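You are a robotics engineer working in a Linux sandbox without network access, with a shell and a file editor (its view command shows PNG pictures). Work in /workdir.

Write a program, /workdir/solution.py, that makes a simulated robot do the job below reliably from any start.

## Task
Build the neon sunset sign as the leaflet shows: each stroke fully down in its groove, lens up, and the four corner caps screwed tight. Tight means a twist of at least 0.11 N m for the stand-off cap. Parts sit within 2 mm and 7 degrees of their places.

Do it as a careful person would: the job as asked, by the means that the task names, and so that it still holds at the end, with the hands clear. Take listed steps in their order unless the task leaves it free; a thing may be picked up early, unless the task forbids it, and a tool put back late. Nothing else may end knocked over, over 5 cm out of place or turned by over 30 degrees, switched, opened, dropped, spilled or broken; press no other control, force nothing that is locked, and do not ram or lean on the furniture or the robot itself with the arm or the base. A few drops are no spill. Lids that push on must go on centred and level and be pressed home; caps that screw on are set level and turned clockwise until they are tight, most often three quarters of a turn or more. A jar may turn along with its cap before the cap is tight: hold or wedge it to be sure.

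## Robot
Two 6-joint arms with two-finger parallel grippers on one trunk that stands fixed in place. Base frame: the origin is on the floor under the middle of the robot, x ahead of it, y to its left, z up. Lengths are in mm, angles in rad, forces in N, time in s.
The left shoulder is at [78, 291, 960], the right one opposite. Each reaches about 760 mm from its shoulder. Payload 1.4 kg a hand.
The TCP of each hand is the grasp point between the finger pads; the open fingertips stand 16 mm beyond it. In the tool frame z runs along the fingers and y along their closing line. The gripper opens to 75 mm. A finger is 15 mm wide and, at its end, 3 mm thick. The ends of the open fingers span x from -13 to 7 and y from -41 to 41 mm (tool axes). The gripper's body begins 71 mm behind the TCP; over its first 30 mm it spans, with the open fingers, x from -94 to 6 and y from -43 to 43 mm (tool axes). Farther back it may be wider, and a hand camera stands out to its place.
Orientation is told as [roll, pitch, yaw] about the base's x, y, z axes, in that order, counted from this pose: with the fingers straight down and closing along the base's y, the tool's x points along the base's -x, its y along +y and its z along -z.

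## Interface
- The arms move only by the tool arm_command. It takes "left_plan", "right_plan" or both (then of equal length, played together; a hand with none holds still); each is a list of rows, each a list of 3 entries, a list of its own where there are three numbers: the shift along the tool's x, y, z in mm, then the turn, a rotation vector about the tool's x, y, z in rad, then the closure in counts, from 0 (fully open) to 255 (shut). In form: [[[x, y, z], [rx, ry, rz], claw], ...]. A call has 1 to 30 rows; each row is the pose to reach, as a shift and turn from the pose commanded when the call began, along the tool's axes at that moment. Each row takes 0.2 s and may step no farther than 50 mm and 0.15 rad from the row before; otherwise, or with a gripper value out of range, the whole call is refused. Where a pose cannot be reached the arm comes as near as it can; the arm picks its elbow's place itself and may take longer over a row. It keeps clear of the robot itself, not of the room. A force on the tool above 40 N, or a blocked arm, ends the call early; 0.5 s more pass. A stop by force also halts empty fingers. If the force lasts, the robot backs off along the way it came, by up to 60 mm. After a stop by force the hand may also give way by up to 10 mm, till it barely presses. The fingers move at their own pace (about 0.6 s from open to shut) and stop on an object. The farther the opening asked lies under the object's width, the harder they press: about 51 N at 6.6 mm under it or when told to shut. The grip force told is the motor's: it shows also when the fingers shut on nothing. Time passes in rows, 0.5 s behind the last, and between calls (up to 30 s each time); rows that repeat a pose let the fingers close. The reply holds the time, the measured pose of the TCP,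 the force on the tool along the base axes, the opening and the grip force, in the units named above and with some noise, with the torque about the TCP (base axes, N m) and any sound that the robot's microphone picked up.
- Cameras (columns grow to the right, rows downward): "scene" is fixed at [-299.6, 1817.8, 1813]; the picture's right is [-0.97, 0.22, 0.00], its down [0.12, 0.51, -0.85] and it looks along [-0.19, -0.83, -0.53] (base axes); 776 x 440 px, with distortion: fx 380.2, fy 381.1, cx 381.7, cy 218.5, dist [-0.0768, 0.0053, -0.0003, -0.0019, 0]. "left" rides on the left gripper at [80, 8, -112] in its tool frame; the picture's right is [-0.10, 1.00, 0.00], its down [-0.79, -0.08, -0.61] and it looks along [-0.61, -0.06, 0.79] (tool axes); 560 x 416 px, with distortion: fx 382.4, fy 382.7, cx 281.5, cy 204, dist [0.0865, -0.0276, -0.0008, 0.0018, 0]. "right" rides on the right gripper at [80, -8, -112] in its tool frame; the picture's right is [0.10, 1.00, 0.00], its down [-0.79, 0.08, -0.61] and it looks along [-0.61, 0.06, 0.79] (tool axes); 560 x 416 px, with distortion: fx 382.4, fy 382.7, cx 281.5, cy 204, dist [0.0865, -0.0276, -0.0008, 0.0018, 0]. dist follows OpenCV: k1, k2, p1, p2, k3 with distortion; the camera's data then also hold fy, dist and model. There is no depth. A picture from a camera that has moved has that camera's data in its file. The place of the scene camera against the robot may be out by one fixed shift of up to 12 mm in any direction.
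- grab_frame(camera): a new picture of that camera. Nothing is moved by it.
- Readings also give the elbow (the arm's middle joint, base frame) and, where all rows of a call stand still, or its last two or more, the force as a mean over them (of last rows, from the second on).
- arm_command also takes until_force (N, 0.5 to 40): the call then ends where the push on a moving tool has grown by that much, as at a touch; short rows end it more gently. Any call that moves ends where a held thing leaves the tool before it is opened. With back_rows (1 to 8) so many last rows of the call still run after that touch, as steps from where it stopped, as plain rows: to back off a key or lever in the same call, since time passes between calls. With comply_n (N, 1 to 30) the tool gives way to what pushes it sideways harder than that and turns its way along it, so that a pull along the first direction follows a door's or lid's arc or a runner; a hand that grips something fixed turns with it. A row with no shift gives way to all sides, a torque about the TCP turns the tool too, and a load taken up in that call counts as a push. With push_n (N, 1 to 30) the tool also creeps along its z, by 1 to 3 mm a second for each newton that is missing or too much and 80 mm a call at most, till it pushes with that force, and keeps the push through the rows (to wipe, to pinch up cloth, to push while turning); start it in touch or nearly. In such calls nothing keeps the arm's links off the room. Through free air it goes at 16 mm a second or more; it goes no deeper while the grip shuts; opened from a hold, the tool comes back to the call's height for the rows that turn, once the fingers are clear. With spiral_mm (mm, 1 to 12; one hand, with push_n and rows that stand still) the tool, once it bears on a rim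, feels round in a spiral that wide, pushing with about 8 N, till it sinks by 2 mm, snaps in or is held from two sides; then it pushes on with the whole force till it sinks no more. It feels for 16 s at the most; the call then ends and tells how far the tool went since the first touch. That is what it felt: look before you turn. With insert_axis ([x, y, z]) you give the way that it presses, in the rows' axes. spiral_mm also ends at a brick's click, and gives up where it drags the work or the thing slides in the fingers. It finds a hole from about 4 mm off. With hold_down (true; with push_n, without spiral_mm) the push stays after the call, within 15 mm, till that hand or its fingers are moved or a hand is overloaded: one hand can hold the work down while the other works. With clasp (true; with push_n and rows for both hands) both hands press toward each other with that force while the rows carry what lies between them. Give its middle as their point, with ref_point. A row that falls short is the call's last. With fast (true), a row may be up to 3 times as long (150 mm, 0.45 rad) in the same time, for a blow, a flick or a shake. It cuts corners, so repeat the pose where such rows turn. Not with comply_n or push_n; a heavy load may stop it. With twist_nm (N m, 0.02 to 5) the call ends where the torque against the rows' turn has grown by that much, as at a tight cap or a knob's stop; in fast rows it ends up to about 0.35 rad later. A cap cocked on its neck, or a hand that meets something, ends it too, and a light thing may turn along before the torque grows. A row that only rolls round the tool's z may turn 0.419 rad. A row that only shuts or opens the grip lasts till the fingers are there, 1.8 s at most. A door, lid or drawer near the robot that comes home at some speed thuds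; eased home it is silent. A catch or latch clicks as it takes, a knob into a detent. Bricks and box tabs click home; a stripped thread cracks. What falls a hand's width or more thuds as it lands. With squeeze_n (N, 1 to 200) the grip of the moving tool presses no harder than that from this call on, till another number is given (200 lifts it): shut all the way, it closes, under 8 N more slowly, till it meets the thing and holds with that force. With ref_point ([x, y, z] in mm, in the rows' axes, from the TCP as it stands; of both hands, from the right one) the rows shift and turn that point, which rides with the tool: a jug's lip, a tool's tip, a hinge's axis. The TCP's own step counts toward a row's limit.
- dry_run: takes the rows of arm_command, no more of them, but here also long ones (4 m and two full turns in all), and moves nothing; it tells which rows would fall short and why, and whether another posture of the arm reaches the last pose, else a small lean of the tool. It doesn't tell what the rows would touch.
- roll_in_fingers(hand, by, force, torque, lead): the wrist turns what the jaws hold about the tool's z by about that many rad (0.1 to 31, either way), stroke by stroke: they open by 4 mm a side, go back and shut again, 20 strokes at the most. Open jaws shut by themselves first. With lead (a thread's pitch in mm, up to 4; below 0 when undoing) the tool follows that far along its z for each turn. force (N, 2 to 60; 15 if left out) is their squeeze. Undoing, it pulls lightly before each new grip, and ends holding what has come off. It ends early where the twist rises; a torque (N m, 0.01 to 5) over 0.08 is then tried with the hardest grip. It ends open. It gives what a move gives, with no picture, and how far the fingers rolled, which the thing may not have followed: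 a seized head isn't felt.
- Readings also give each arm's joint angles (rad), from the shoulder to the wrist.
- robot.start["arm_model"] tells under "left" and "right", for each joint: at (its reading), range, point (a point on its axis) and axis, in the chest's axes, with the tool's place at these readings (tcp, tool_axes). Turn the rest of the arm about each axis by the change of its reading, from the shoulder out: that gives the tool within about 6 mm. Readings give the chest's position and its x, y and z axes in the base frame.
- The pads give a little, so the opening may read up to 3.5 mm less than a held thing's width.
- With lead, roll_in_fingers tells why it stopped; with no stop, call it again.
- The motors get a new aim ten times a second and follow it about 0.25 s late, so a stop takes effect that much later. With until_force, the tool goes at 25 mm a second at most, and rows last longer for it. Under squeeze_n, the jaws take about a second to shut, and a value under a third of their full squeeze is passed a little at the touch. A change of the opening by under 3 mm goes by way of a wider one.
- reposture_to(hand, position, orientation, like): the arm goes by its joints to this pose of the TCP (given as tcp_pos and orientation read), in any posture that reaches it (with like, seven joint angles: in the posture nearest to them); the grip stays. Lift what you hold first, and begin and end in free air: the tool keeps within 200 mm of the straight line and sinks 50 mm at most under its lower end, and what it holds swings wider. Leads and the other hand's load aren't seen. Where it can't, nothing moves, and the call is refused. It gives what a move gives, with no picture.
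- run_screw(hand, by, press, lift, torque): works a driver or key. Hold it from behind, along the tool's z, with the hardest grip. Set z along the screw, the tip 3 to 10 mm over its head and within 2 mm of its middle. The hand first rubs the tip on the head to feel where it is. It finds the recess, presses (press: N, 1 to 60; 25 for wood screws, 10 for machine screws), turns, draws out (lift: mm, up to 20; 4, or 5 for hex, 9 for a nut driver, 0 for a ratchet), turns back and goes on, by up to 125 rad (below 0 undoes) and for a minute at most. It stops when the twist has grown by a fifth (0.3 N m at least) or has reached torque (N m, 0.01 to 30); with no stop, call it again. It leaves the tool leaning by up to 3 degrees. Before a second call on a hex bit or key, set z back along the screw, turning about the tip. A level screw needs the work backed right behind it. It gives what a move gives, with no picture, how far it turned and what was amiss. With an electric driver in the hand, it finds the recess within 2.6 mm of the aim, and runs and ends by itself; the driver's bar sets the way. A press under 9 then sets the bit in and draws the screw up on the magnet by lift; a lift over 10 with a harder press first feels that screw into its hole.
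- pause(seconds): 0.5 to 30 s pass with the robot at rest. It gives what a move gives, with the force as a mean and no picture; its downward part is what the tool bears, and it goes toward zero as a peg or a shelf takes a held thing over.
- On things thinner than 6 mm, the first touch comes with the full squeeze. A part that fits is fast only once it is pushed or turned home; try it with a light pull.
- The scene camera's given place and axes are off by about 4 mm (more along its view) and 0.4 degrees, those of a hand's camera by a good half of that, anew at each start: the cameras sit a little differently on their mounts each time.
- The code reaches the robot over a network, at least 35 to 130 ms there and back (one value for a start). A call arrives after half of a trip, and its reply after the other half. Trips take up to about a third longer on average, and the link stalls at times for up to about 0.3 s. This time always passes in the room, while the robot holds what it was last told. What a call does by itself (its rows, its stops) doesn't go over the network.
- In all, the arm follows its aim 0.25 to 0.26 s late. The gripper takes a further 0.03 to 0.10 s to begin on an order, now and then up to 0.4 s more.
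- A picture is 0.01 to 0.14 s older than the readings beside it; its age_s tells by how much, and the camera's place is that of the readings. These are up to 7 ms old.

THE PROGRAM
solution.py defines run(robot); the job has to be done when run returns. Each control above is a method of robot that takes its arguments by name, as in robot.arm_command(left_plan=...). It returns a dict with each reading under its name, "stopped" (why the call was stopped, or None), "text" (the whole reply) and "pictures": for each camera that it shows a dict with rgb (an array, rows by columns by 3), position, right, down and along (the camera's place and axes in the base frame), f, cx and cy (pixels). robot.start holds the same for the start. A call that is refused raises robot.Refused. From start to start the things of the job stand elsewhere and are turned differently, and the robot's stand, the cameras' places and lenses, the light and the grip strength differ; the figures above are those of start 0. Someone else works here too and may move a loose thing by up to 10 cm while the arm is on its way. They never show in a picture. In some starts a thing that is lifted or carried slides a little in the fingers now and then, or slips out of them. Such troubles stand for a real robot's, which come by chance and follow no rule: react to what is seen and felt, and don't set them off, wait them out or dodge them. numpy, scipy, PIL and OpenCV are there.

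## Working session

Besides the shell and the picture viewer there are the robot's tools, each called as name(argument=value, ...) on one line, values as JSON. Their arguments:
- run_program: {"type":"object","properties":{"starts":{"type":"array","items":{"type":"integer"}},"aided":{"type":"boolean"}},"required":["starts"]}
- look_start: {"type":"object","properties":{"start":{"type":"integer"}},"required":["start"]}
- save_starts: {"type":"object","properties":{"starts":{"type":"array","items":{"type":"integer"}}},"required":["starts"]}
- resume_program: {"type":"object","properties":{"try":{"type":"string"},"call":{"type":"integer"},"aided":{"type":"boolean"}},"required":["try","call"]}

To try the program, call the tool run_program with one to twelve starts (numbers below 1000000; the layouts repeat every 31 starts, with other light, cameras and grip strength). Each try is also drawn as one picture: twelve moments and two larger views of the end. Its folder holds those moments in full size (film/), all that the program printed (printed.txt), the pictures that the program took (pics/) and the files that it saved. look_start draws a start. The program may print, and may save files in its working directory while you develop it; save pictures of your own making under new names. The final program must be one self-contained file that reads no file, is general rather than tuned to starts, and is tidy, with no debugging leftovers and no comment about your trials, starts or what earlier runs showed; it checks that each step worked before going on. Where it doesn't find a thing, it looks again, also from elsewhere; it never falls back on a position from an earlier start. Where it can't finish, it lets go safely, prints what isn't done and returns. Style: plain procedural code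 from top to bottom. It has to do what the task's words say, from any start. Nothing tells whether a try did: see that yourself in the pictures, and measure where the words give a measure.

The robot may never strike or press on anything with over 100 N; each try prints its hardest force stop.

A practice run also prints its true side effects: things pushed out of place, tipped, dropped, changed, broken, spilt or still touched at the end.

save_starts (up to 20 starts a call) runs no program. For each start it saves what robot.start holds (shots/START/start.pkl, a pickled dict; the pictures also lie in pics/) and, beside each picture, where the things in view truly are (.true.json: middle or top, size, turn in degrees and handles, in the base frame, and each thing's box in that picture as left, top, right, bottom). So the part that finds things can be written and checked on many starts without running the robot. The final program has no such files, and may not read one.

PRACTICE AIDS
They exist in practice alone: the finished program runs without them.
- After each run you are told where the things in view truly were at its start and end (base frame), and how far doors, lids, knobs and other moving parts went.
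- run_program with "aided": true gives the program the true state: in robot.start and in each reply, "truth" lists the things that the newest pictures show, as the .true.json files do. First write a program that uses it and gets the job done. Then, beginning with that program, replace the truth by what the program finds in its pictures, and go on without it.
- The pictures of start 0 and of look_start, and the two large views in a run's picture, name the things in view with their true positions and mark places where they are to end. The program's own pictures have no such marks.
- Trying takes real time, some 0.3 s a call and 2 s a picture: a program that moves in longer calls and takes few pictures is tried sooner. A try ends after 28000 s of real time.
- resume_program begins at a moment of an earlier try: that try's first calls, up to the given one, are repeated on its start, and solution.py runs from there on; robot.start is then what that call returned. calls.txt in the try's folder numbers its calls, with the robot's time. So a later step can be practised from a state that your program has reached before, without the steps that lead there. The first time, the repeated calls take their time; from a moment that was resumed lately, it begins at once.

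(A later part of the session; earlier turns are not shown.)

```bash
cd /workdir/dev; cat src/p4_motion.py src/p5_plan.py
```

```text
# ---------------------------------------------------------------- moving

SHUT = 255


def claw_for(width):
    return int(np.clip(round(SHUT * (1 - width / FULL_OPENING)), 0, SHUT))


def take_readings(reply):
    for hand in HANDS:
        T = pose(reply[hand + '_tcp_pos'])
        T[:3, :3] = Rotation.from_euler('xyz', reply[hand + '_orientation']).as_matrix() @ FINGERS_DOWN
        ARM[hand].update(read=T, joints=backward(hand, T), width=reply[hand + '_width'])
    WORLD['time'] = reply['t']  #DBG
    WORLD['reply'] = {k: v for k, v in reply.items() if k not in ('pictures', 'truth')}  #DBG


def tool(hand):
    """Where the TCP is."""
    return true_pose(hand, ARM[hand]['joints'])


def aim(hand):
    """Where the TCP was last told to be."""
    return true_pose(hand, backward(hand, ARM[hand]['aim']))


def within_a_row(A, B):
    step = inverse(A) @ B
    return max(norm(step[:3, 3]) / 48, norm(turn_of(step)) / 0.14)


def drive(hand, path, claw=None, **options):
    """Plays a list of true poses; True where it ran to its end."""
    arm = ARM[hand]
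    arm['claw'] = arm['claw'] if claw is None else claw
    aims, rows = [arm['aim']] + list(forward(hand, readings_for(hand, np.array(path)))), []
    for A, B in zip(aims, aims[1:]):
        count = max(1, math.ceil(within_a_row(A, B)))
        rows += [blend(A, B, (i + 1) / count) for i in range(count)]
    while rows:
        steps = [inverse(arm['aim']) @ T for T in rows[:30]]
        count = next((i for i, step in enumerate(steps) if norm(turn_of(step)) > 2.0), len(steps))
        plan = [[step[:3, 3].tolist(), turn_of(step).tolist(), arm['claw']] for step in steps[:count]]
        arm['aim'], rows = rows[count - 1], rows[count:]
        reply = WORLD['robot'].arm_command(**{hand + '_plan': plan}, **options)
        take_readings(reply)
        trace('drive', reply, plan)  #DBG
        if reply['stopped'] or 'out of reach' in reply['text']:
            log('STOPPED', reply['stopped'])  #DBG
            arm.update(aim=arm['read'], adrift=True)
            return False
    return True


def anchor(hand):
    """After a stop the arm's own aim isn't known; in free air this sets it anew."""
    arm = ARM[hand]
    if arm['adrift']:
        angles = Rotation.from_matrix(arm['aim'][:3, :3] @ FINGERS_DOWN).as_euler('xyz')
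        reply = WORLD['robot'].reposture_to(hand=hand, position=arm['aim'][:3, 3].tolist(), orientation=angles.tolist(),
                                            like=np.insert(arm['joints'], 2, 0).tolist())
        take_readings(reply)
        trace('anchor', reply, None)  #DBG
        arm['adrift'] = False


def set_grip(hand, width):
    return drive(hand, [aim(hand)], claw_for(width))


def miss_of(hand, goal, point=TIP):
    """How far a point of the tool is from its place at the goal, and the turn that is left."""
    now = tool(hand)
    return apply(goal, point) - apply(now, point), turn_of(goal @ inverse(now))


def corrected(hand, goal, gain=0.9):
    """The aim, moved by what the tool still lacks of the goal."""
    shift, twist = miss_of(hand, goal)
    start = aim(hand)
    return shifted(turned(start, gain * twist, apply(start, TIP)), gain * shift)


def settle(hand, goal, level, height, turn=0.012, tries=4):
    """Creeps up to a pose until it is within these distances of it, sideways and in height."""
    for attempt in range(tries + 1):
        shift, twist = miss_of(hand, goal)
        log('  settle', shift, np.degrees(twist))  #DBG
        if norm(shift[:2]) < level and abs(shift[2]) < height and norm(twist) < turn:
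            return True
        if attempt == tries:
            return False
        start, end = aim(hand), goal if norm(shift) > 8 else corrected(hand, goal)
        shares = (0.45, 0.75, 0.92, 1) if norm(shift) > 8 else (0.6, 1, 1)
        if not drive(hand, [blend(start, end, share) for share in shares]):
            return False


def look(hand):
    """A new view from this hand's camera."""
    reply = WORLD['robot'].grab_frame(camera=hand)
    view = make_view(hand, reply['pictures'][hand], ARM[hand]['joints'], ARM[hand]['width'])
    WORLD['truth'] = reply.get('truth')  #DBG
    keep_view(view, reply['pictures'][hand])  #DBG
    return view


def swing(hand, start, end):
    """Poses along the joints' own way from start to end, nowhere lower than the straight line."""
    first, last = readings_for(hand, start), readings_for(hand, end)
    fine = true_pose(hand, first + np.linspace(0, 1, 11)[:, None] * (last - first))
    count = math.ceil(10.5 * max(within_a_row(A, B) for A, B in zip(fine, fine[1:])) + 1e-6)
    shares = np.linspace(0, 1, count + 1)[1:]
    path = true_pose(hand, first + shares[:, None] * (last - first))
    path[:, 2, 3] = np.maximum(path[:, 2, 3], start[2, 3] + shares * (end[2, 3] - start[2, 3]))
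    return list(path)

# ---------------------------------------------------------------- the map of the table

MAP_ORIGIN, MAP_CELL, MAP_SHAPE = np.array([100.0, -800.0]), 2.0, (800, 450)
MAP_POINTS = np.dstack([*np.meshgrid(MAP_ORIGIN[0] + MAP_CELL * np.arange(MAP_SHAPE[1]),
                                     MAP_ORIGIN[1] + MAP_CELL * np.arange(MAP_SHAPE[0])),
                        np.full(MAP_SHAPE, TABLE_Z)])
LEAFLET_HEIGHT, LEAFLET_SLOPE, LEAFLET_DEPTH, CLUTTER_HEIGHT = 265.0, 2.0, 200.0, 45.0


def cells_of(points):
    return (points[..., :2] - MAP_ORIGIN) / MAP_CELL


def disc(radius):
    size = 2 * round(radius / MAP_CELL) + 1
    return cv2.getStructuringElement(cv2.MORPH_ELLIPSE, (size, size))


def board_footprint(board, margin=0.0):
    mask = np.zeros(MAP_SHAPE, np.uint8)
    corners = (BOARD_HALF + margin) * np.sign(STUDS)
    fill_hull(mask, cells_of(apply(board, np.c_[corners, np.zeros(4)])))
    return mask


def map_table(views):
    """Finds the table's top and what stands on it for good: the leaflet and other clutter."""
    seen, wood, white = np.zeros((3,) + MAP_SHAPE, np.float32)
    for view in views:
        eye, pixels = view['camera'][:3, 3], project(view, MAP_POINTS)
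        shown = at_pixels(view['free'], pixels) & (norm(MAP_POINTS[..., :2] - eye[:2]) < 2.2 * (eye[2] - TABLE_Z))
        shown &= (MAP_POINTS - eye) @ view['camera'][:3, 2] > 0
        seen += shown
        wood += shown & at_pixels(colour_mask(view, 'wood'), pixels)
        white += shown & at_pixels(colour_mask(view, 'white'), pixels)
    bare = cv2.morphologyEx(np.uint8(wood > 0), cv2.MORPH_OPEN, disc(12))
    table = np.zeros(MAP_SHAPE, np.uint8)
    fill_hull(table, np.argwhere(bare)[:, ::-1])
    hidden = np.uint8((seen > 0) & (wood == 0)) & (1 - board_footprint(WORLD['board'], 10))
    hidden = cv2.morphologyEx(cv2.morphologyEx(hidden, cv2.MORPH_CLOSE, disc(3)) & table, cv2.MORPH_OPEN, disc(18))
    heights = np.float32(CLUTTER_HEIGHT * hidden)
    count, labels = cv2.connectedComponents(hidden)
    for label in range(1, count):
        patch = labels == label
        if white[patch].sum() > 0.3 * seen[patch].sum() and patch.any(1).sum() * MAP_CELL > 150:
            behind = MAP_CELL * (np.arange(MAP_SHAPE[1]) - patch.argmax(1)[:, None])
            page = patch.any(1)[:, None] & (behind >= 0) & (behind < LEAFLET_DEPTH)
            heights[page] = np.minimum(20 + LEAFLET_SLOPE * behind[page], LEAFLET_HEIGHT)
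    WORLD['fixtures'] = TABLE_Z + cv2.dilate(heights, disc(4))
    WORLD['table'] = table
    WORLD['unseen'] = np.uint8(seen == 0) & table


def draw_thing(heights, kind, T):
    points = apply(T, MESHES[kind])
    corners, top = np.int32(np.rint(cells_of(points) * 16)), float(points[..., 2].max())
    for near, far in zip(corners, corners[1:]):
        cv2.fillConvexPoly(heights, cv2.convexHull(np.vstack([near, far])), top, shift=4)


def height_maps(without=None):
    """The heights of all that stands on the table: as they are, and widened for coarse checks."""
    board = WORLD['board']
    heights = np.maximum(WORLD['fixtures'], np.float32(BOARD_Z * board_footprint(board, 1)))
    for groove in WORLD['filled']:
        draw_thing(heights, GROOVES[groove][0], board @ seat_of(groove))
    for stud, place in enumerate(STUDS):
        radius, top = (CAP_RADIUS, CAP_HEIGHT + 4) if stud in WORLD['capped'] else (3, STUD_HEIGHT)
        cell = np.rint(cells_of(apply(board, [*place, 0]))).astype(int)
        cv2.circle(heights, cell.tolist(), round(radius / MAP_CELL), BOARD_Z + top, -1)
    for thing in WORLD['things']:
        if thing is not without:
            draw_thing(heights, thing['kind'], thing['pose'])
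    return heights, cv2.dilate(heights, disc(8))


def box_points(low, high, spacing):
    """Points on the surface of a box."""
    runs = [np.linspace(a, b, max(2, math.ceil((b - a) / spacing) + 1)) for a, b in zip(low, high)]
    grid = np.stack(np.meshgrid(*runs, indexing='ij'), -1).reshape(-1, 3)
    return grid[(np.isclose(grid, low) | np.isclose(grid, high)).any(1)]


def hand_points(hand, width):
    """Points on the hand at this opening: close together on the fingers' ends, sparse elsewhere."""
    def sections(levels, spacing):
        points = []
        for z in levels:
            front, back, thick = (np.interp(-z, -FINGER[:, 0], FINGER[:, k]) for k in (1, 2, 3))
            points += [(x, side * (width / 2 + y), z) for x in np.linspace(back, front, int((front - back) / spacing) + 2)
                       for y in (0, thick + 1) for side in (1, -1)]
        return np.array(points)

    y = 8 * SIDE[hand]
    return sections((16, 12, 7, 1, -6), 5), np.vstack([
        sections((-25, -45, -65), 25), box_points((-94, -50, -105), (8, 50, -71), 25),
        box_points((-80, -36, -200), (-8, 36, -130), 36), box_points((75, y - 13, -134), (100, y + 13, -108), 13),
        [(30, y, -110), (55, y, -112)]])


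def clearance(maps, poses, points):
    """How high the hand stays, at the least, over all that is under it at these poses."""
    gaps = []
    for heights, cloud, margin in zip(maps, points, (0, 4)):
        places = cloud @ np.swapaxes(poses[..., :3, :3], -1, -2) + poses[..., None, :3, 3]
        cells = np.rint(cells_of(places)).astype(int)
        under = heights[np.clip(cells[..., 1], 0, MAP_SHAPE[0] - 1), np.clip(cells[..., 0], 0, MAP_SHAPE[1] - 1)]
        gaps.append((places[..., 2] - under).min(-1) - margin)
    return np.minimum(*gaps)


# ---------------------------------------------------------------- getting about

CARRY_Z = 812.0


def within_reach(hand, T):
    """The pose T, drawn toward the shoulder and leant as far as is needed to reach it."""
    inward = unit((SHOULDER[hand] - T[:3, 3]) * [1, 1, 0])
    for _ in range(20):
        if min(true_joints(hand, T)[2], readings_for(hand, T)[2]) > 0.43:
            break
        T = shifted(T, 6 * inward)
    joints = readings_for(hand, T)
    allowed = np.clip(joints, JOINT_LOW + 0.03, JOINT_HIGH - 0.03)
    return T if np.array_equal(joints, allowed) else true_pose(hand, allowed)


def aloft(hand, T, level=CARRY_Z):
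    """The pose T with the fingertips raised to at least this level."""
    return within_reach(hand, raised(T, max(0.0, level - apply(T, TIP)[2])))


def drawn_in(hand, T, distance):
    outward = (T[:3, 3] - SHOULDER[hand]) * [1, 1, 0]
    return shifted(T, -unit(outward) * np.clip(norm(outward) - 330, 0, distance))


def travel(hand, goal, claw=None):
    """Goes up, over and down to the goal, round the leaflet if that is in the way."""
    maps, points = height_maps(), hand_points(hand, 40)
    start, end = aloft(hand, aim(hand)), aloft(hand, goal)
    if ARM[hand]['adrift']:
        drive(hand, [start])
        anchor(hand)
    ways = []
    for back, lift in ((0, 0), (0, 30), (60, 0), (130, 10), (220, 30)):
        stops = [start] + [within_reach(hand, raised(drawn_in(hand, T, back), lift)) for T in (start, end)
                           if back or lift] + [end]
        path = np.array([start] + [T for A, B in zip(stops, stops[1:]) for T in swing(hand, A, B)])
        path = np.array([within_reach(hand, T) for T in path])
        gap = clearance(maps, np.concatenate([path, (path[1:] + path[:-1]) / 2]), points).min()
        ways.append((min(gap, 18), -len(ways), list(path)))
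        if gap >= 18:
            break
    path = max(ways)[2] + [blend(end, goal, 0.7), goal]
    return drive(hand, path, claw)


def polar_pose(hand, heading, radius, z, tilt):
    """The tool leaning away from its shoulder; headings count outward, in degrees."""
    angle = math.radians(heading) * SIDE[hand]
    place = SHOULDER[hand][:2] + radius * np.array([math.cos(angle), math.sin(angle)])
    return tool_pose((*place, z), angle, math.radians(tilt))


def park(hand):
    rest = polar_pose(hand, 25, 190, 930, 5)
    return norm((tool(hand) - rest)[:3, 3]) < 30 or travel(hand, rest)


def view_pose(hand, point, distance, roll=0, tilt=0, side=0, maps=None):
    """A pose from which the camera sees this point well, or None; angles are in degrees."""
    heading = math.atan2(point[1] - SHOULDER[hand][1], point[0] - SHOULDER[hand][0])
    for lean in np.radians(tilt + np.array([0, 10, -10, 20, -20, 30])):
        T = pose(turn=(0, 0, heading)) @ pose(turn=(0, -lean, 0)) @ pose(turn=(math.radians(side), 0, 0))
        T[:3, :3] = T[:3, :3] @ pose(turn=(0, 0, math.radians(roll)))[:3, :3] @ FINGERS_DOWN
        sight = T[:3, :3] @ [-math.sin(0.45), 0, math.cos(0.45)]
        T = shifted(T, np.array(point) - sight * distance - T[:3, :3] @ MOUNT[hand][:3, 3])
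        if ease(hand, T) > 0.03 and clearance(maps or height_maps(), T, hand_points(hand, 40)) > 15:
            return T
    return None


# ---------------------------------------------------------------- grasps

TILTS = np.radians([-24, -16, -8, 0, 8, 15, 22, 29, 35, 41, 46])
GRIP_HEIGHT = 4.6


def grasp_table(kind):
    """All grasps of an upright thing: the TCP's poses in its frame, their widths and their costs."""
    if kind == 'cap':
        holds = [((0, 0), yaw, 2 * CAP_RADIUS, 0) for yaw in np.radians(np.arange(0, 180, 15))]
    else:
        length = line_length(kind)
        distances = length / 2 + 6 * np.arange(-int((length / 2 - 7) / 6), int((length / 2 - 7) / 6) + 1)
        places, tangents = along_line(kind, distances)
        bends = norm(along_line(kind, distances + 6)[1] - along_line(kind, distances - 6)[1])
        off_middle = norm(places - MESHES[kind][:, 5, :2].mean(0))
        holds = [(place, math.atan2(tangent[1], tangent[0]), 8.0, off / 25 + bend)
                 for place, tangent, bend, off in zip(places, tangents, bends, off_middle - off_middle.min()) if bend < 0.38]
        if kind == 'ray':
            holds.append(((0, 0), math.pi / 2, length - 1, 1.0))
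    grasps = [(tool_pose((*place, GRIP_HEIGHT + 5.5 * abs(math.sin(tilt))), yaw + flip, tilt), width,
               cost + ((tilt - 0.1) / 0.55) ** 2)
              for place, yaw, width, cost in holds for flip in (0, math.pi) for tilt in TILTS]
    return dict(zip(('pose', 'width', 'cost'), map(np.array, zip(*grasps))))


GRASPS = {kind: grasp_table(kind) for kind in MESHES}
PICK_ROOM, RELEASE_ROOM = 11.0, 5.0


def grasp_costs(hand, kind, T, maps, room, sink=0.0):
    """For each grasp, the cost of having the hand on the thing at the pose T; inf where it can't be."""
    table = GRASPS[kind]
    poses = T @ table['pose']
    slack = ease(hand, poses)
    costs = np.where(slack > 0, 0.03 / (np.maximum(slack, 0) + 0.02), np.inf)
    for width in np.unique(table['width']):
        chosen = np.isfinite(costs) & (table['width'] == width)
        if chosen.any():
            lifted = raised(poses[chosen], sink)
            fits = clearance(maps, lifted, hand_points(hand, width + room)) > 1
            roomy = clearance(maps, lifted, hand_points(hand, width + room + 6)) > 1
            costs[chosen] += np.where(fits, 0.6 * ~roomy, np.inf)
    return costs


def seats_for(groove):
    seat = WORLD['board'] @ seat_of(groove)
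    return [seat, seat @ pose(turn=(0, 0, math.pi))] if GROOVES[groove][0] in REVERSIBLE else [seat]


def direct_plan(thing, targets, sink):
    """The cheapest hand, grasp and target with which a thing goes to a target in one move."""
    kind, maps, plans = thing['kind'], height_maps(without=thing), []
    for hand in HANDS:
        pick = GRASPS[kind]['cost'] + grasp_costs(hand, kind, thing['pose'], maps, PICK_ROOM)
        for number, target in enumerate(targets):
            costs = pick + grasp_costs(hand, kind, target, maps, RELEASE_ROOM, sink)
            plans.append({'cost': costs.min(), 'hand': hand, 'grasp': costs.argmin(), 'target': number})
    best = min(plans, key=lambda plan: plan['cost'])
    return best if np.isfinite(best['cost']) else None
```

```bash
cd /workdir/dev; cat src/p6_survey.py src/p7_work.py src/dbg.py x_ins.py; cat t18.py; python t18.py 014_start0 | head -120
```

```text
# ---------------------------------------------------------------- the survey

# Heading, radius, height and tilt of the hand for views of the whole table.
SURVEY = [(30, 130, 945, 8), (-5, 130, 945, 8), (-50, 170, 945, 10), (-32, 300, 955, 10), (-28, 410, 945, 14),
          (-3, 380, 950, 12), (24, 370, 950, 12), (10, 250, 950, 6)]
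# Distance, roll, tilt, sideways lean and the place looked at, for the calibration's views of the board.
BOARD_VIEWS = [(280, -85, 25, 0, 0, 40), (200, -45, 15, -15, -40, 60), (200, 0, 35, 0, 30, -40),
               (220, 20, -5, 0, -60, 70), (270, 45, 25, 15, 0, 0), (220, 90, 20, 0, 0, 60), (180, -15, 10, 0, -40, 90)]


def begin(robot):
    WORLD.clear()
    WORLD.update(robot=robot, board=flat_pose(-900, 0, BOARD_Z, 0), filled=set(), capped=set(), things=[],
                 fixtures=np.full(MAP_SHAPE, TABLE_Z, np.float32))
    for hand in HANDS:
        ARM[hand] = {'errors': np.zeros(len(ERROR_SPREAD)), 'sights': [], 'claw': 0, 'adrift': False,
                     'wood': np.array([166.0, 138.0, 99.0])}
        if hand in robot.start['pictures']:
            learn_wood(hand, robot.start['pictures'][hand]['rgb'])
    take_readings(robot.start)
    for hand in HANDS:
        ARM[hand]['aim'] = ARM[hand]['read']


def refreshed(view):
    """The view with its camera's pose by the newest calibration."""
    view['camera'] = true_pose(view['hand'], view['joints']) @ true_mount(view['hand'])
    view['free'] = free_of_hand(view)
    return view


def board_known():
    return WORLD['board'][0, 3] > 0


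def sight_board(view):
    """Looks for the board in a view, and adds what is seen of it to the calibration."""
    board = WORLD['board']
    if board_known():
        fit = search_board(refreshed(view), board[:2, 3], 60, yaw_of(board) + np.radians(np.arange(-15, 16, 3)))
    else:
        fit = search_board(refreshed(view), (500, 0), 270, np.radians(np.arange(0, 360, 4)))
    if fit and fit['hits'] > (80 if board_known() else 150):
        if not board_known():
            WORLD['board'] = levelled(view['camera'] @ fit['relative'], BOARD_Z)
        record_board(view, fit)
        calibrate()
    log('board', view['hand'], fit and (fit['hits'], round(fit['share'], 2)), WORLD['board'][:2, 3])  #DBG


def levelled(T, level):
    return flat_pose(T[0, 3], T[1, 3], level, yaw_of(T))


def off_board(view):
    """A test for places on the table that the board doesn't hide in this view."""
    def test(place):
        seen = apply(inverse(WORLD['board']), on_level(view, project(view, place), BOARD_Z)[0])
        return (np.abs(seen[:2]) > BOARD_HALF).any()
    return test


def on_open_table(place):
    cell = np.rint(cells_of(place)).astype(int)
    return at_pixels(WORLD['table'], cell) and not at_pixels(WORLD['fixtures'] > TABLE_Z + 42, cell)


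def sightings(views):
    """The loose things in these views; each as a list of its sightings, the best one first."""
    fits, groups = [], []
    for view in views:
        beside_board = off_board(view)
        for fit in find_things(view, list(COLOUR_OF), where=lambda place: on_open_table(place) and beside_board(place)):
            fits.append(dict(fit, view=view))
    for fit in sorted(fits, key=lambda fit: -fit['score']):
        group = next((group for group in groups if norm((group[0]['pose'] - fit['pose'])[:2, 3]) < 22), None)
        if group is None and fit['score'] > 0.5:
            groups.append([fit])
        elif group and group[0]['kind'] == fit['kind']:
            group.append(fit)
    return groups


def survey():
    """Finds the board, calibrates both arms on it, and finds all that lies on the table."""
    views = []
    for hand in HANDS:
        park(hand)
    for hand in HANDS:
        for heading, radius, z, tilt in SURVEY:
            travel(hand, polar_pose(hand, heading, radius, z, tilt), SHUT)
            views.append(look(hand))
            if heading < -20:
                sight_board(views[-1])
        for distance, roll, tilt, side, x, y in BOARD_VIEWS if board_known() else []:
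            s = SIDE[hand]
            T = view_pose(hand, WORLD['board'][:3, 3] + [x, y * s, 0], distance, roll * s, tilt, side * s)
            if T is not None and travel(hand, T):
                views.append(look(hand))
                sight_board(views[-1])
        park(hand)
    map_table([refreshed(view) for view in views])
    groups = sightings(views)
    marks = []
    for number, group in enumerate(groups):
        for fit in group:
            if fit['score'] > 0.62 and fit['sight'] > 0.9:
                view, middle = fit['view'], apply(fit['pose'], [0, 0, CAP_HEIGHT if fit['kind'] == 'cap' else 8])
                marks.append({'hand': view['hand'], 'joints': view['joints'], 'thing': number,
                              'line': apply(inverse(view['camera']), middle), 'height': middle[2]})
    calibrate(marks)
    WORLD['things'] = [{'kind': group[0]['kind'], 'pose': levelled(group[0]['pose'], TABLE_Z)} for group in groups]
    log('things', sorted((g[0]['kind'], g[0]['pose'][:2, 3].round().tolist(), round(float(g[0]['score']), 2), len(g)) for g in groups))  #DBG
    log('errors', *[ARM[h]['errors'] / ERROR_SPREAD for h in HANDS])  #DBG

# ---------------------------------------------------------------- picking up

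def refit(view, thing, height_spread=0.05):
    """A thing's pose as seen from close by; None if it isn't there."""
    stiffness = np.diag(1 / np.square([30, 30, height_spread, 0.003, 0.003, 1.0]))
    fit = fit_thing(view, thing['kind'], thing['pose'], stiffness, (10, 7, 5, 3, 2))
    if fit:
        log('  refit', thing['kind'], (fit['pose'] - thing['pose'])[:3, 3], math.degrees(wrap(yaw_of(fit['pose']) - yaw_of(thing['pose']))), fit['hits'], fit['share'])  #DBG
    return fit['pose'] if fit and fit['share'] > 0.35 else None


def see_grip(view, held, spread, free=None):
    """Measures how the held thing lies in the fingers; False if it isn't seen there."""
    T = view['camera'] @ inverse(true_mount(view['hand']))
    expected = T @ held['grip']
    fit = fit_thing(view, held['kind'], expected, np.diag(1 / np.square(spread)), (7, 5, 3, 2, 2), free)
    if fit:
        d = inverse(expected) @ fit['pose']  #DBG
        log('  grip', d[:3, 3], np.degrees(turn_of(d)), fit['hits'], fit['share'])  #DBG
    if not fit or fit['share'] < 0.3:
        return False
    held['grip'] = inverse(T) @ fit['pose']
    return True


def pick(hand, thing, grasp):
    kind = thing['kind']
    hold, width = GRASPS[kind]['pose'][grasp], GRASPS[kind]['width'][grasp]
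    travel(hand, within_reach(hand, raised(thing['pose'] @ hold, 40)), claw_for(width + PICK_ROOM))
    for height, level in ((14, 2.0), (0, 1.3)):
        seen = refit(look(hand), thing)
        if seen is None:
            return None
        thing['pose'] = seen
        settle(hand, raised(seen @ hold, height), level, 1.0 if not height else 4, 0.02)
    set_grip(hand, 0)
    log('closed', ARM[hand]['width'], WORLD['reply'][hand + '_grasp_force'])  #DBG
    held = {'kind': kind, 'grip': inverse(tool(hand)) @ seen}
    see_grip(look(hand), held, [3, 3, 0.03, 0.001, 0.001, 0.08])
    WORLD['things'] = [other for other in WORLD['things'] if other is not thing]
    ARM[hand]['held'] = held
    return held


# ---------------------------------------------------------------- setting a stroke in

def see_board(view, held=None, spread=(3, 3, 1.0, 0.004, 0.004, 0.02)):
    """Measures where the board lies as seen by this hand in this posture."""
    T = view['camera'] @ inverse(true_mount(view['hand']))
    free = view['free'] & (1 - silhouette(view, held['kind'], T @ held['grip'], 4)) if held else view['free']
    board = WORLD['board']
    near = pose(apply(T, TIP) * [1, 1, 0] + [0, 0, BOARD_Z])
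    fit = fit_board(view, inverse(view['camera']) @ board, free=free, stiffness=stiffness_about(board, near, spread))
    if fit:
        d = inverse(near) @ view['camera'] @ fit['relative'] @ inverse(board) @ near  #DBG
        log('  board', d[:3, 3], np.degrees(turn_of(d)), fit['hits'], fit['share'])  #DBG
    if not fit or fit['hits'] < 30 or fit['share'] < 0.45:
        return False
    WORLD['board'] = view['camera'] @ fit['relative']
    return True


def clear_of_grooves(view):
    """The free pixels less those of the empty grooves, whose floors look like a white stroke."""
    mask = view['free'].copy()
    for groove, (kind, *_) in enumerate(GROOVES):
        if groove not in WORLD['filled']:
            pixels = project(view, apply(WORLD['board'] @ seat_of(groove), MESHES[kind][:, [1, 9]] + [0, 0, 1]))
            if at_pixels(view['free'], pixels).any():
                cv2.fillPoly(mask, [np.int32(np.vstack([pixels[:, 0], pixels[::-1, 1]]))], 0)
    return mask



import pickle, time, copy  #DBG
VIEWS = []  #DBG
TRACE = []  #DBG
def log(*a):  #DBG
    line = ' '.join(str(x) for x in ['[%.0f c%d v%d]' % (WORLD.get('time', 0), WORLD.get('calls', 0), len(VIEWS) - 1)] + [np.round(x, 2).tolist() if isinstance(x, (np.ndarray, float, np.floating)) else x for x in a])  #DBG
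    open('log.txt', 'a').write(line + '\n')  #DBG
def trace(tag, reply, plans):  #DBG
    TRACE.append((tag, {k: v for k, v in reply.items() if k not in ('pictures', 'truth')}, {h: ARM[h]['aim'].copy() for h in HANDS}))  #DBG
    WORLD['calls'] = WORLD.get('calls', 0) + 1  #DBG
    extra = [l for l in reply['text'].split('\n') if l and not l.startswith(('left_', 'right_', 'chest', 't:')) and 'joints allow' not in l]  #DBG
    if extra: log('TEXT', *extra)  #DBG
def snapshot():  #DBG
    return copy.deepcopy(dict(arm=ARM, world={k: v for k, v in WORLD.items() if k not in ('robot', 'table', 'unseen', 'fixtures', 'misses', 'reply', 'truth', 'views')}))  #DBG
def keep_view(view, picture):  #DBG
    WORLD['calls'] = WORLD.get('calls', 0) + 1  #DBG
    view['n'] = len(VIEWS)  #DBG
    s = snapshot()  #DBG
    for h in HANDS: s['arm'][h]['sights'] = [0] * len(s['arm'][h]['sights'])  #DBG
    VIEWS.append(dict(hand=view['hand'], joints=view['joints'], width=view['width'], picture={k: v for k, v in picture.items() if k != 'rgb'}, state=s, truth=WORLD.get('truth')))  #DBG
def dump():  #DBG
    pickle.dump(dict(views=VIEWS, trace=TRACE, arm=ARM, world={k: v for k, v in WORLD.items() if k not in ('robot', 'views')}), open('dump.pkl', 'wb'))  #DBG
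def off_seat(T, groove, board=None):  #DBG
    d = inverse((WORLD['board'] if board is None else board) @ seat_of(groove)) @ T  #DBG
    if d[0, 0] < 0: d = pose(turn=(0, 0, math.pi)) @ d  #DBG
    return np.r_[d[:3, 3], np.degrees(turn_of(d))]  #DBG
def true_near(place):  #DBG
    things = [t for t in WORLD.get('truth') or [] if 'board' not in t['name']]  #DBG
    t = min(things, key=lambda t: norm(np.array(t['centre']) - place), default=None)  #DBG
    return t and (t['name'], t['centre'], t.get('yaw'), t.get('tilt'), t.get('foot_top_z'))  #DBG
RNG=np.random.default_rng(1)
LEVEL=[2,2,0.03,0.001,0.001,0.05]
def unload(hand):
    drive(hand,[blend(aim(hand),tool(hand),0.6),tool(hand),tool(hand)])
def insert(hand, held, groove, way, slide):
    def goal(height, off=(0,0)):
        return raised(seats_for(groove)[way]@pose((*off,0)), GROOVE_DEPTH + height) @ inverse(held['grip'])
    def where(): return off_seat(tool(hand) @ held['grip'], groove)
    WORLD['board'] = levelled(WORLD['board'], BOARD_Z)
    travel(hand, within_reach(hand, goal(15)))
    view = look(hand)
    see_grip(view, held, LEVEL)
    see_board(view, held)
    seat=seats_for(groove)[way]
    for n in range(4 if slide else 9):
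        off=RNG.normal(0,0.8,2)
        if slide: a=RNG.uniform(0,6.3); off=3*np.array([math.cos(a),math.sin(a)])
        if n:
            drive(hand,[raised(aim(hand),6),raised(aim(hand),11)])
        start=aim(hand); end=corrected(hand,goal(1.0,off),1.0)
        drive(hand,[blend(start,end,.6),end])
        settle(hand, goal(1.0,off), 0.8, 2.5, 0.012, 1)
        above=where(); start=aim(hand); d=above[2]-GROOVE_DEPTH+3.5
        drive(hand,[raised(start,-d*s) for s in (.35,.65,.85,1,1)])
        first=where()
        if first[2]<3.6: drive(hand,[raised(aim(hand),-s) for s in (2,3.5,3.5)])
        view=look(hand)
        log('PECK',groove,way,'off',off,'above',above.round(1),'first',first.round(1),'end',where().round(1),true_near(seat[:3,3]))
        if slide:
            d=-unit(apply(tool(hand)@held['grip'],[0,0,0])[:2]-seat[:2,3])
            for k in range(9):
                drive(hand,[shifted(aim(hand),(*(d*s),0)) for s in (.5,1.0)])
                log('SLIDE',k,where().round(1))
            view=look(hand); log('SLID',true_near(seat[:3,3]))
    unload(hand)
    set_grip(hand, ARM[hand]['width'] + RELEASE_ROOM)
    ARM[hand]['held'] = None
    drive(hand, [raised(aim(hand), 12), raised(aim(hand), 40)])
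    view = look(hand)
    log('RESULT', groove, true_near(seat[:3,3]))
    WORLD['filled'].add(groove)
def strokes():
    n=0
    for groove, (kind, *_) in enumerate(GROOVES):
        if groove in (3,4,11): continue
        plans = [(direct_plan(t, seats_for(groove), 2), t) for t in WORLD['things'] if t['kind'] == kind]
        plans = [p for p in plans if p[0]]
        if not plans: log('NO PLAN', groove); continue
        plan, thing = min(plans, key=lambda p: p[0]['cost'])
        hand = plan['hand']
        log('PLAN', groove, kind, hand, plan['cost'], thing['pose'][:2, 3], 'tilt', 180 - lean_of(GRASPS[kind]['pose'][plan['grasp']]), GRASPS[kind]['width'][plan['grasp']])
        park(OTHER[hand])
        held = pick(hand, thing, plan['grasp'])
        if held: insert(hand, held, groove, plan['target'], n%3==2); n+=1
        if WORLD['time']>520: break
def cap_place(stud): return apply(WORLD['board'],[*STUDS[stud],0])
def caps():
    for stud in sorted(range(4),key=lambda s:cap_place(s)[0]):
        place=cap_place(stud); best=None
        for thing in [t for t in WORLD['things'] if t['kind']=='cap']:
            maps=height_maps(without=thing)
            for hand in HANDS:
                pk=grasp_costs(hand,'cap',thing['pose'],maps,PICK_ROOM)+GRASPS['cap']['cost']
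                heading=math.atan2(*(place-SHOULDER[hand])[1::-1])
                for g in np.nonzero(np.isfinite(pk))[0]:
                    tilt=TILTS[g%len(TILTS)]
                    if tilt<0: continue
                    e=min(ease(hand,tool_pose(place+[0,0,8],heading+a,tilt)) for a in (-.5,0,.5))
                    c=pk[g]+abs(tilt)*10
                    if e>0 and (best is None or c<best[0]): best=(c,thing,hand,g,tilt,heading)
        if not best: log('NO CAP PLAN',stud,place); continue
        _,thing,hand,g,tilt,heading=best
        log('CAP',stud,place,hand,math.degrees(tilt),thing['pose'][:2,3])
        park(OTHER[hand]); held=pick(hand,thing,g)
        if not held: continue
        def goal(h,yaw,off=(0,0)):
            hold=inverse(held['grip']); own=math.atan2(-hold[1,0],-hold[0,0])
            return flat_pose(*(cap_place(stud)+[*off,h]),heading+yaw-own)@hold
        def where():
            T=tool(hand)@held['grip']; return np.r_[T[:3,3]-cap_place(stud),np.degrees(T[:2,2]),np.degrees(wrap(math.atan2(-tool(hand)[1,0],-tool(hand)[0,0])-heading))].round(1)
        WORLD['board'] = levelled(WORLD['board'], BOARD_Z)
        travel(hand,within_reach(hand,goal(28,.5)))
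        view=look(hand); see_grip(view,held,LEVEL); see_board(view,held)
        for n in range(6):
            off=RNG.normal(0,0.7,2)*(n>0)
            if n: drive(hand,[raised(aim(hand),5),raised(aim(hand),9)])
            settle(hand,goal(11.5,.5,off),0.7,2,0.012,3)
            above=where(); start=aim(hand); d=above[2]-STUD_HEIGHT+4
            drive(hand,[raised(start,-d*s) for s in (.35,.65,.85,1,1)])
            first=where()
            if first[2]<8.7:
                for k in range(2): drive(hand,[raised(aim(hand),-s) for s in (2,4,4)]); log('  down',where())
            view=look(hand); log('CPECK',above,first,where(),true_near(place))
            if where()[2]<7.5: break
        if tilt==0:
            unload(hand)
            for k in range(3):
                r=WORLD['robot'].roll_in_fingers(hand=hand,by=[3.0,8.0,6.0][k],torque=0.15,lead=1.5); take_readings(r); ARM[hand].update(aim=ARM[hand]['read'],adrift=True); trace('roll',r,None)
                view=look(hand); log('ROLL',r['stopped'],where(),ARM[hand]['width'],true_near(place))
            ARM[hand]['claw']=claw_for(34)
        else:
            stops=0
            for k in range(12):
                axis=apply(tool(hand)@held['grip'],[0,0,0]) if k==0 else axis
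                start=aim(hand)
                ok=drive(hand,[raised(turned(start,(0,0,-a),axis),-1.0*(k>0)) for a in np.linspace(.1,1.0,10)],SHUT,twist_nm=0.2,squeeze_n=20)
                r=WORLD['reply']; view=look(hand); log('TURN',k,ok,where(),r[hand+'_force'],r[hand+'_wrist_torque'],ARM[hand]['width'],r[hand+'_grasp_force'],true_near(place))
                h=where()[2]
                if ok: unload(hand)
                set_grip(hand,32)
                stops+=not ok
                if stops>=3: break
                start=aim(hand); back=.5-math.radians(where()[5])
                drive(hand,[turned(start,(0,0,back*s),axis) for s in np.linspace(.125,1,8)])
                settle(hand,shifted(goal(h,.5),(axis-cap_place(stud))*[1,1,0]),0.8,1.5,0.015,2)
                drive(hand,[aim(hand)],SHUT,squeeze_n=20)
        set_grip(hand,34); ARM[hand]['held']=None
        drive(hand,[raised(aim(hand),15),raised(aim(hand),40)],squeeze_n=200); view=look(hand); log('CAPPED',true_near(place))
        WORLD['capped'].add(stud)
def work(robot):
    begin(robot)
    survey()
    caps() if WORLD['board'][1,3]>0 else strokes()
def run(robot):
    t0=time.time()
    try: work(robot)
    finally: print('real', time.time()-t0); dump()
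import re,ast,sys,numpy as np
for run in sys.argv[1:]:
    for l in open(f'../runs/{run}/log.txt'):
        v=re.search(r' v(\d+)\]',l).group(1)
        if 'PLAN' in l and 'NO' not in l: print(l.split('] ',1)[1].strip())
        if 'PECK' in l:
            a=[np.array(ast.literal_eval(x)) for x in re.findall(r'\[[-\d., ]+\]',l.split('PECK')[1])]
            t=ast.literal_eval(l[l.index('('):]) if '(' in l else None
            f=lambda x:' '.join('%4.1f'%y for y in x)
            print('  v%s'%v,'ab',f(a[1][:3]),'| 1st',f(a[2][2:3]),'| end',f(a[3][[0,1,2,5]]),'|',t and (t[3],int(t[4][0])-766,int(t[4][1])-781))
        if 'SLIDE' in l:
            a=ast.literal_eval(l[l.rindex('['):]); print('(%.1f %.1f %.1f)'%tuple(a[:3]),end='')
        if 'SLID ' in l or 'RESULT' in l:
            t=ast.literal_eval(l[l.index('('):]) if '(' in l else None; print('  ->' if 'SLID' in l else '  RES',t and (t[3],int(t[4][0])-766,int(t[4][1])-781))
PLAN 0 sun left 0.85 [494.48, 315.71] tilt 8.0 8.0
  v34 ab -0.1  1.1  5.3 | 1st  5.2 | end -0.2  1.1  5.2  0.1 | (1, 5, 7)
  v35 ab -0.4 -0.4  5.5 | 1st  5.4 | end -0.2 -0.5  5.4  0.2 | (1, 5, 7)
  v36 ab  2.9  0.0  7.5 | 1st  5.0 | end  3.2  0.5  5.0 -0.0 | (2, 4, 7)
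  v37 ab  0.3  2.0  7.8 | 1st  5.4 | end  0.2  1.9  5.4  0.0 | (1, 5, 7)
  v38 ab -0.3  0.0  6.4 | 1st  5.4 | end -0.2  1.0  5.4 -0.1 | (1, 5, 7)
  v39 ab  0.3 -0.1  6.4 | 1st  5.5 | end  0.6  0.6  5.5 -0.1 | (1, 5, 7)
  v40 ab  1.2 -1.2  5.2 | 1st  5.5 | end -0.5 -0.1  5.5  0.1 | (2, 4, 7)
  v41 ab -0.6  0.3  7.3 | 1st  5.4 | end -0.8  0.4  5.4  0.1 | (2, 4, 7)
  v42 ab -0.7 -0.5  5.9 | 1st  5.7 | end -0.7  0.5  5.7  0.0 | (1, 5, 7)
  RES (0, 5, 5)
PLAN 1 ray left 0.17 [438.71, 228.74] tilt 8.0 8.0
  v48 ab -1.0 -0.2  3.1 | 1st  1.7 | end -1.4  0.1  0.9 -0.0 | (0, 1, 2)
  v49 ab -0.0 -0.5  5.6 | 1st  5.4 | end -0.2 -0.0  5.4 -0.2 | (0, 6, 6)
  v50 ab  1.6  2.3  9.0 | 1st  4.2 | end  1.5  3.1  4.2  0.2 | (1, 5, 5)
  v51 ab -1.1 -0.4  6.5 | 1st  6.2 | end -1.7  1.7  6.2 -0.0 | (1, 7, 7)
  v52 ab  0.2  1.8 10.1 | 1st  4.1 | end -0.8  2.5  4.1 -0.1 | (1, 5, 5)
  v53 ab -0.2 -0.1  5.1 | 1st  3.3 | end -0.5 -0.5  1.6  0.2 | (0, 2, 3)
  v54 ab  1.3 -0.9  5.2 | 1st  3.5 | end  0.8 -1.0  3.2  0.2 | (0, 4, 4)
  v55 ab  0.1  3.0  8.6 | 1st  4.5 | end  0.3  4.2  4.5 -0.1 | (1, 5, 5)
  v56 ab  0.4  0.9  5.4 | 1st  4.4 | end  0.7  1.4  4.4 -0.0 | (0, 5, 5)
  RES (0, 0, 0)
PLAN 2 ray left 0.48 [323.4, -129.45] tilt 22.0 8.0
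  v62 ab  3.3  1.1  4.0 | 1st  3.8 | end  3.1  1.2  3.8  0.0 | (0, 5, 5)
(2.7 1.0 3.9)(2.7 0.9 3.8)(1.8 0.4 3.5)(-0.1 0.1 3.4)(-1.4 -0.1 3.0)(-1.6 -0.2 3.2)(-1.7 -0.3 3.3)(-1.6 -0.3 3.3)(-1.7 -0.5 3.2)  -> (1, 4, 5)
  v64 ab -4.3 -2.9  6.4 | 1st  4.8 | end -4.7 -3.9  4.8  0.0 | (0, 5, 5)
(-3.7 -3.2 4.1)(-3.5 -2.0 4.7)(-2.9 -1.2 4.7)(-2.4 -0.9 4.7)(-1.8 -0.3 4.7)(-1.7 -0.5 4.2)(-0.6 1.8 4.1)(0.0 2.7 4.6)(1.0 3.3 4.8)  -> (0, 6, 6)
  v66 ab -3.5 -0.2  5.1 | 1st  4.0 | end -4.1  1.2  4.0  0.0 | (1, 5, 5)
(-3.6 1.7 4.6)(-4.4 1.2 4.5)(-2.5 2.3 3.7)(-3.0 1.6 4.2)(-2.3 2.2 4.2)(-2.2 2.0 4.0)(-2.1 2.2 4.3)(-2.8 1.7 3.8)(-1.6 2.3 3.9)  -> (2, 5, 5)
  v68 ab  0.4  4.6 11.5 | 1st  3.7 | end  1.0  4.2  3.7  0.0 | (1, 5, 5)
(1.0 4.2 3.8)(0.0 3.4 3.8)(-0.4 3.1 3.8)(-0.3 3.2 3.7)(-0.6 3.0 3.8)(-0.9 2.8 3.4)(-1.0 2.8 4.0)(-0.8 2.7 3.4)(-0.9 2.6 3.9)  -> (2, 5, 6)
  RES (3, 5, 5)
PLAN 5 ray right 0.22 [391.32, -431.81] tilt 0.0 8.0
  v75 ab  1.6  0.7  5.2 | 1st  4.7 | end  1.8  0.8  4.7  0.2 | (0, 5, 5)
  v76 ab -0.9 -0.3  5.0 | 1st  4.8 | end -0.9 -0.8  4.8 -0.2 | (0, 5, 5)
  v77 ab  0.3 -0.2  5.3 | 1st  4.9 | end  0.6 -0.3  4.9  0.1 | (0, 5, 5)
  v78 ab  0.1 -1.4  6.8 | 1st  5.0 | end  0.8 -2.9  5.0 -0.1 | (1, 5, 5)
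  v79 ab  1.3 -0.1  7.7 | 1st  5.3 | end  0.9 -1.7  5.3 -0.0 | (1, 5, 5)
  v80 ab -0.8 -0.2  7.7 | 1st  8.2 | end -0.3 -2.7  8.2 -0.2 | (1, 8, 9)
  v81 ab -0.6  0.7  6.2 | 1st  4.9 | end -0.4  0.5  4.9 -0.1 | (0, 5, 5)
  v82 ab -1.4 -1.5  6.7 | 1st  4.9 | end -1.5 -2.9  4.9 -0.2 | (1, 5, 5)
  v83 ab -0.2 -0.0  5.8 | 1st  4.8 | end -0.1  0.0  4.8  0.0 | (0, 5, 5)
  RES (9, 0, 5)
PLAN 6 hull right 0.11 [470.6, -394.13] tilt 8.0 8.0
  v89 ab -0.3 -0.1  5.7 | 1st  4.5 | end  0.0  0.4  4.5  0.2 | (1, 4, 5)
  v90 ab -1.3 -0.2  7.0 | 1st  6.0 | end -2.3  2.0  6.0  0.1 | (1, 5, 7)
  v91 ab  1.0 -0.4  5.8 | 1st  4.7 | end  0.6  0.7  4.7 -0.2 | (1, 4, 5)
  v92 ab  0.4  1.8  6.8 | 1st  5.3 | end -0.4  1.4  5.3  0.1 | (0, 5, 6)
  v93 ab -0.5  1.4  5.9 | 1st  5.6 | end  0.0  1.8  5.6 -0.1 | (1, 5, 6)
  v94 ab -0.9 -0.0  7.1 | 1st  5.5 | end -1.4  0.4  5.5  0.0 | (1, 4, 6)
  v95 ab -0.9  0.4  6.7 | 1st  4.8 | end -1.5  0.1  4.8  0.0 | (1, 4, 6)
  v96 ab -0.0  0.6  8.7 | 1st  5.4 | end -0.8  1.1  5.4 -0.1 | (0, 5, 6)
  v97 ab -1.6 -0.5  5.9 | 1st  4.6 | end -1.8 -0.7  4.6  0.0 | (0, 4, 5)
  RES (0, 0, 0)
PLAN 7 mainsail left 2.46 [704.32, 332.34] tilt 46.0 8.0
  v103 ab  1.3  3.5  5.3 | 1st  6.4 | end  0.4  5.2  6.4  0.1 | (1, 5, 7)
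(1.6 3.5 5.5)(1.4 3.2 5.6)(1.3 3.1 5.6)(1.6 2.5 5.9)(1.6 2.3 6.2)(1.5 2.1 6.5)(1.7 2.0 6.1)(1.7 2.0 6.2)(1.6 1.9 6.5)  -> (3, 4, 9)
  v105 ab -0.6 -5.1  8.3 | 1st  5.0 | end -0.7 -4.8  5.0  0.1 | (0, 5, 6)
(-0.1 -4.0 4.6)(-0.4 -3.7 4.8)(-0.3 -2.7 5.0)(-0.9 -1.2 4.2)(0.4 -1.3 4.8)(0.8 2.6 6.1)(1.3 1.7 4.0)(1.2 1.8 4.4)(0.6 1.3 4.1)  -> (0, 4, 5)
  v107 ab  1.8 -0.3  4.7 | 1st  4.4 | end  1.5 -0.3  4.4  0.1 | (2, 4, 7)
(0.5 0.4 4.1)(0.8 0.2 4.4)(0.5 0.5 4.3)(-0.0 0.9 4.2)(-0.3 1.2 4.1)(-1.0 1.9 4.6)(-1.4 1.7 2.6)(-1.6 1.7 2.4)(-2.2 2.0 1.0)  -> (2, 0, 4)
  v109 ab -0.3  0.5  7.4 | 1st  4.5 | end  0.5  0.9  4.5  0.4 | (1, 5, 6)
(0.6 0.7 4.6)(0.5 1.4 4.7)(0.6 0.5 3.4)(-1.6 1.9 3.0)(0.3 0.5 3.2)(-1.2 1.5 4.1)(0.0 -0.1 3.1)(-0.0 -0.3 3.3)(-0.0 -0.4 3.6)  -> (3, 2, 6)
  RES (0, 0, 0)
PLAN 8 jib right 0.27 [431.9, -314.92] tilt 8.0 8.0
  v116 ab -0.6  1.0  5.5 | 1st  4.7 | end -0.4  0.8  4.7 -0.1 | (0, 5, 5)
  v117 ab -1.5 -0.6  3.8 | 1st  3.6 | end -1.5 -0.6  3.6  0.0 | (1, 3, 4)
  v118 ab -0.5  0.1  2.2 | 1st  1.1 | end -0.6 -0.1  0.9  0.3 | (0, 1, 2)
  v119 ab -0.0 -0.1  5.7 | 1st  3.7 | end -0.1  0.2  3.7 -0.0 | (0, 4, 5)
  v120 ab  0.5 -0.1  4.7 | 1st  3.6 | end  0.4  0.3  3.6  0.0 | (0, 4, 4)
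  v121 ab -0.9 -0.0  7.3 | 1st  4.0 | end -1.3  0.3  4.0  0.1 | (1, 4, 5)
  v122 ab  1.6 -0.3  5.4 | 1st  4.5 | end  0.8 -1.0  4.5  0.0 | (1, 4, 5)
  v123 ab  0.3  0.3  4.0 | 1st  3.8 | end  0.4  0.3  3.8 -0.2 | (1, 4, 5)
  v124 ab  0.7  0.5  3.7 | 1st  3.8 | end -0.1  0.4  3.8  0.2 | (1, 4, 5)
  RES (0, 0, 0)
```

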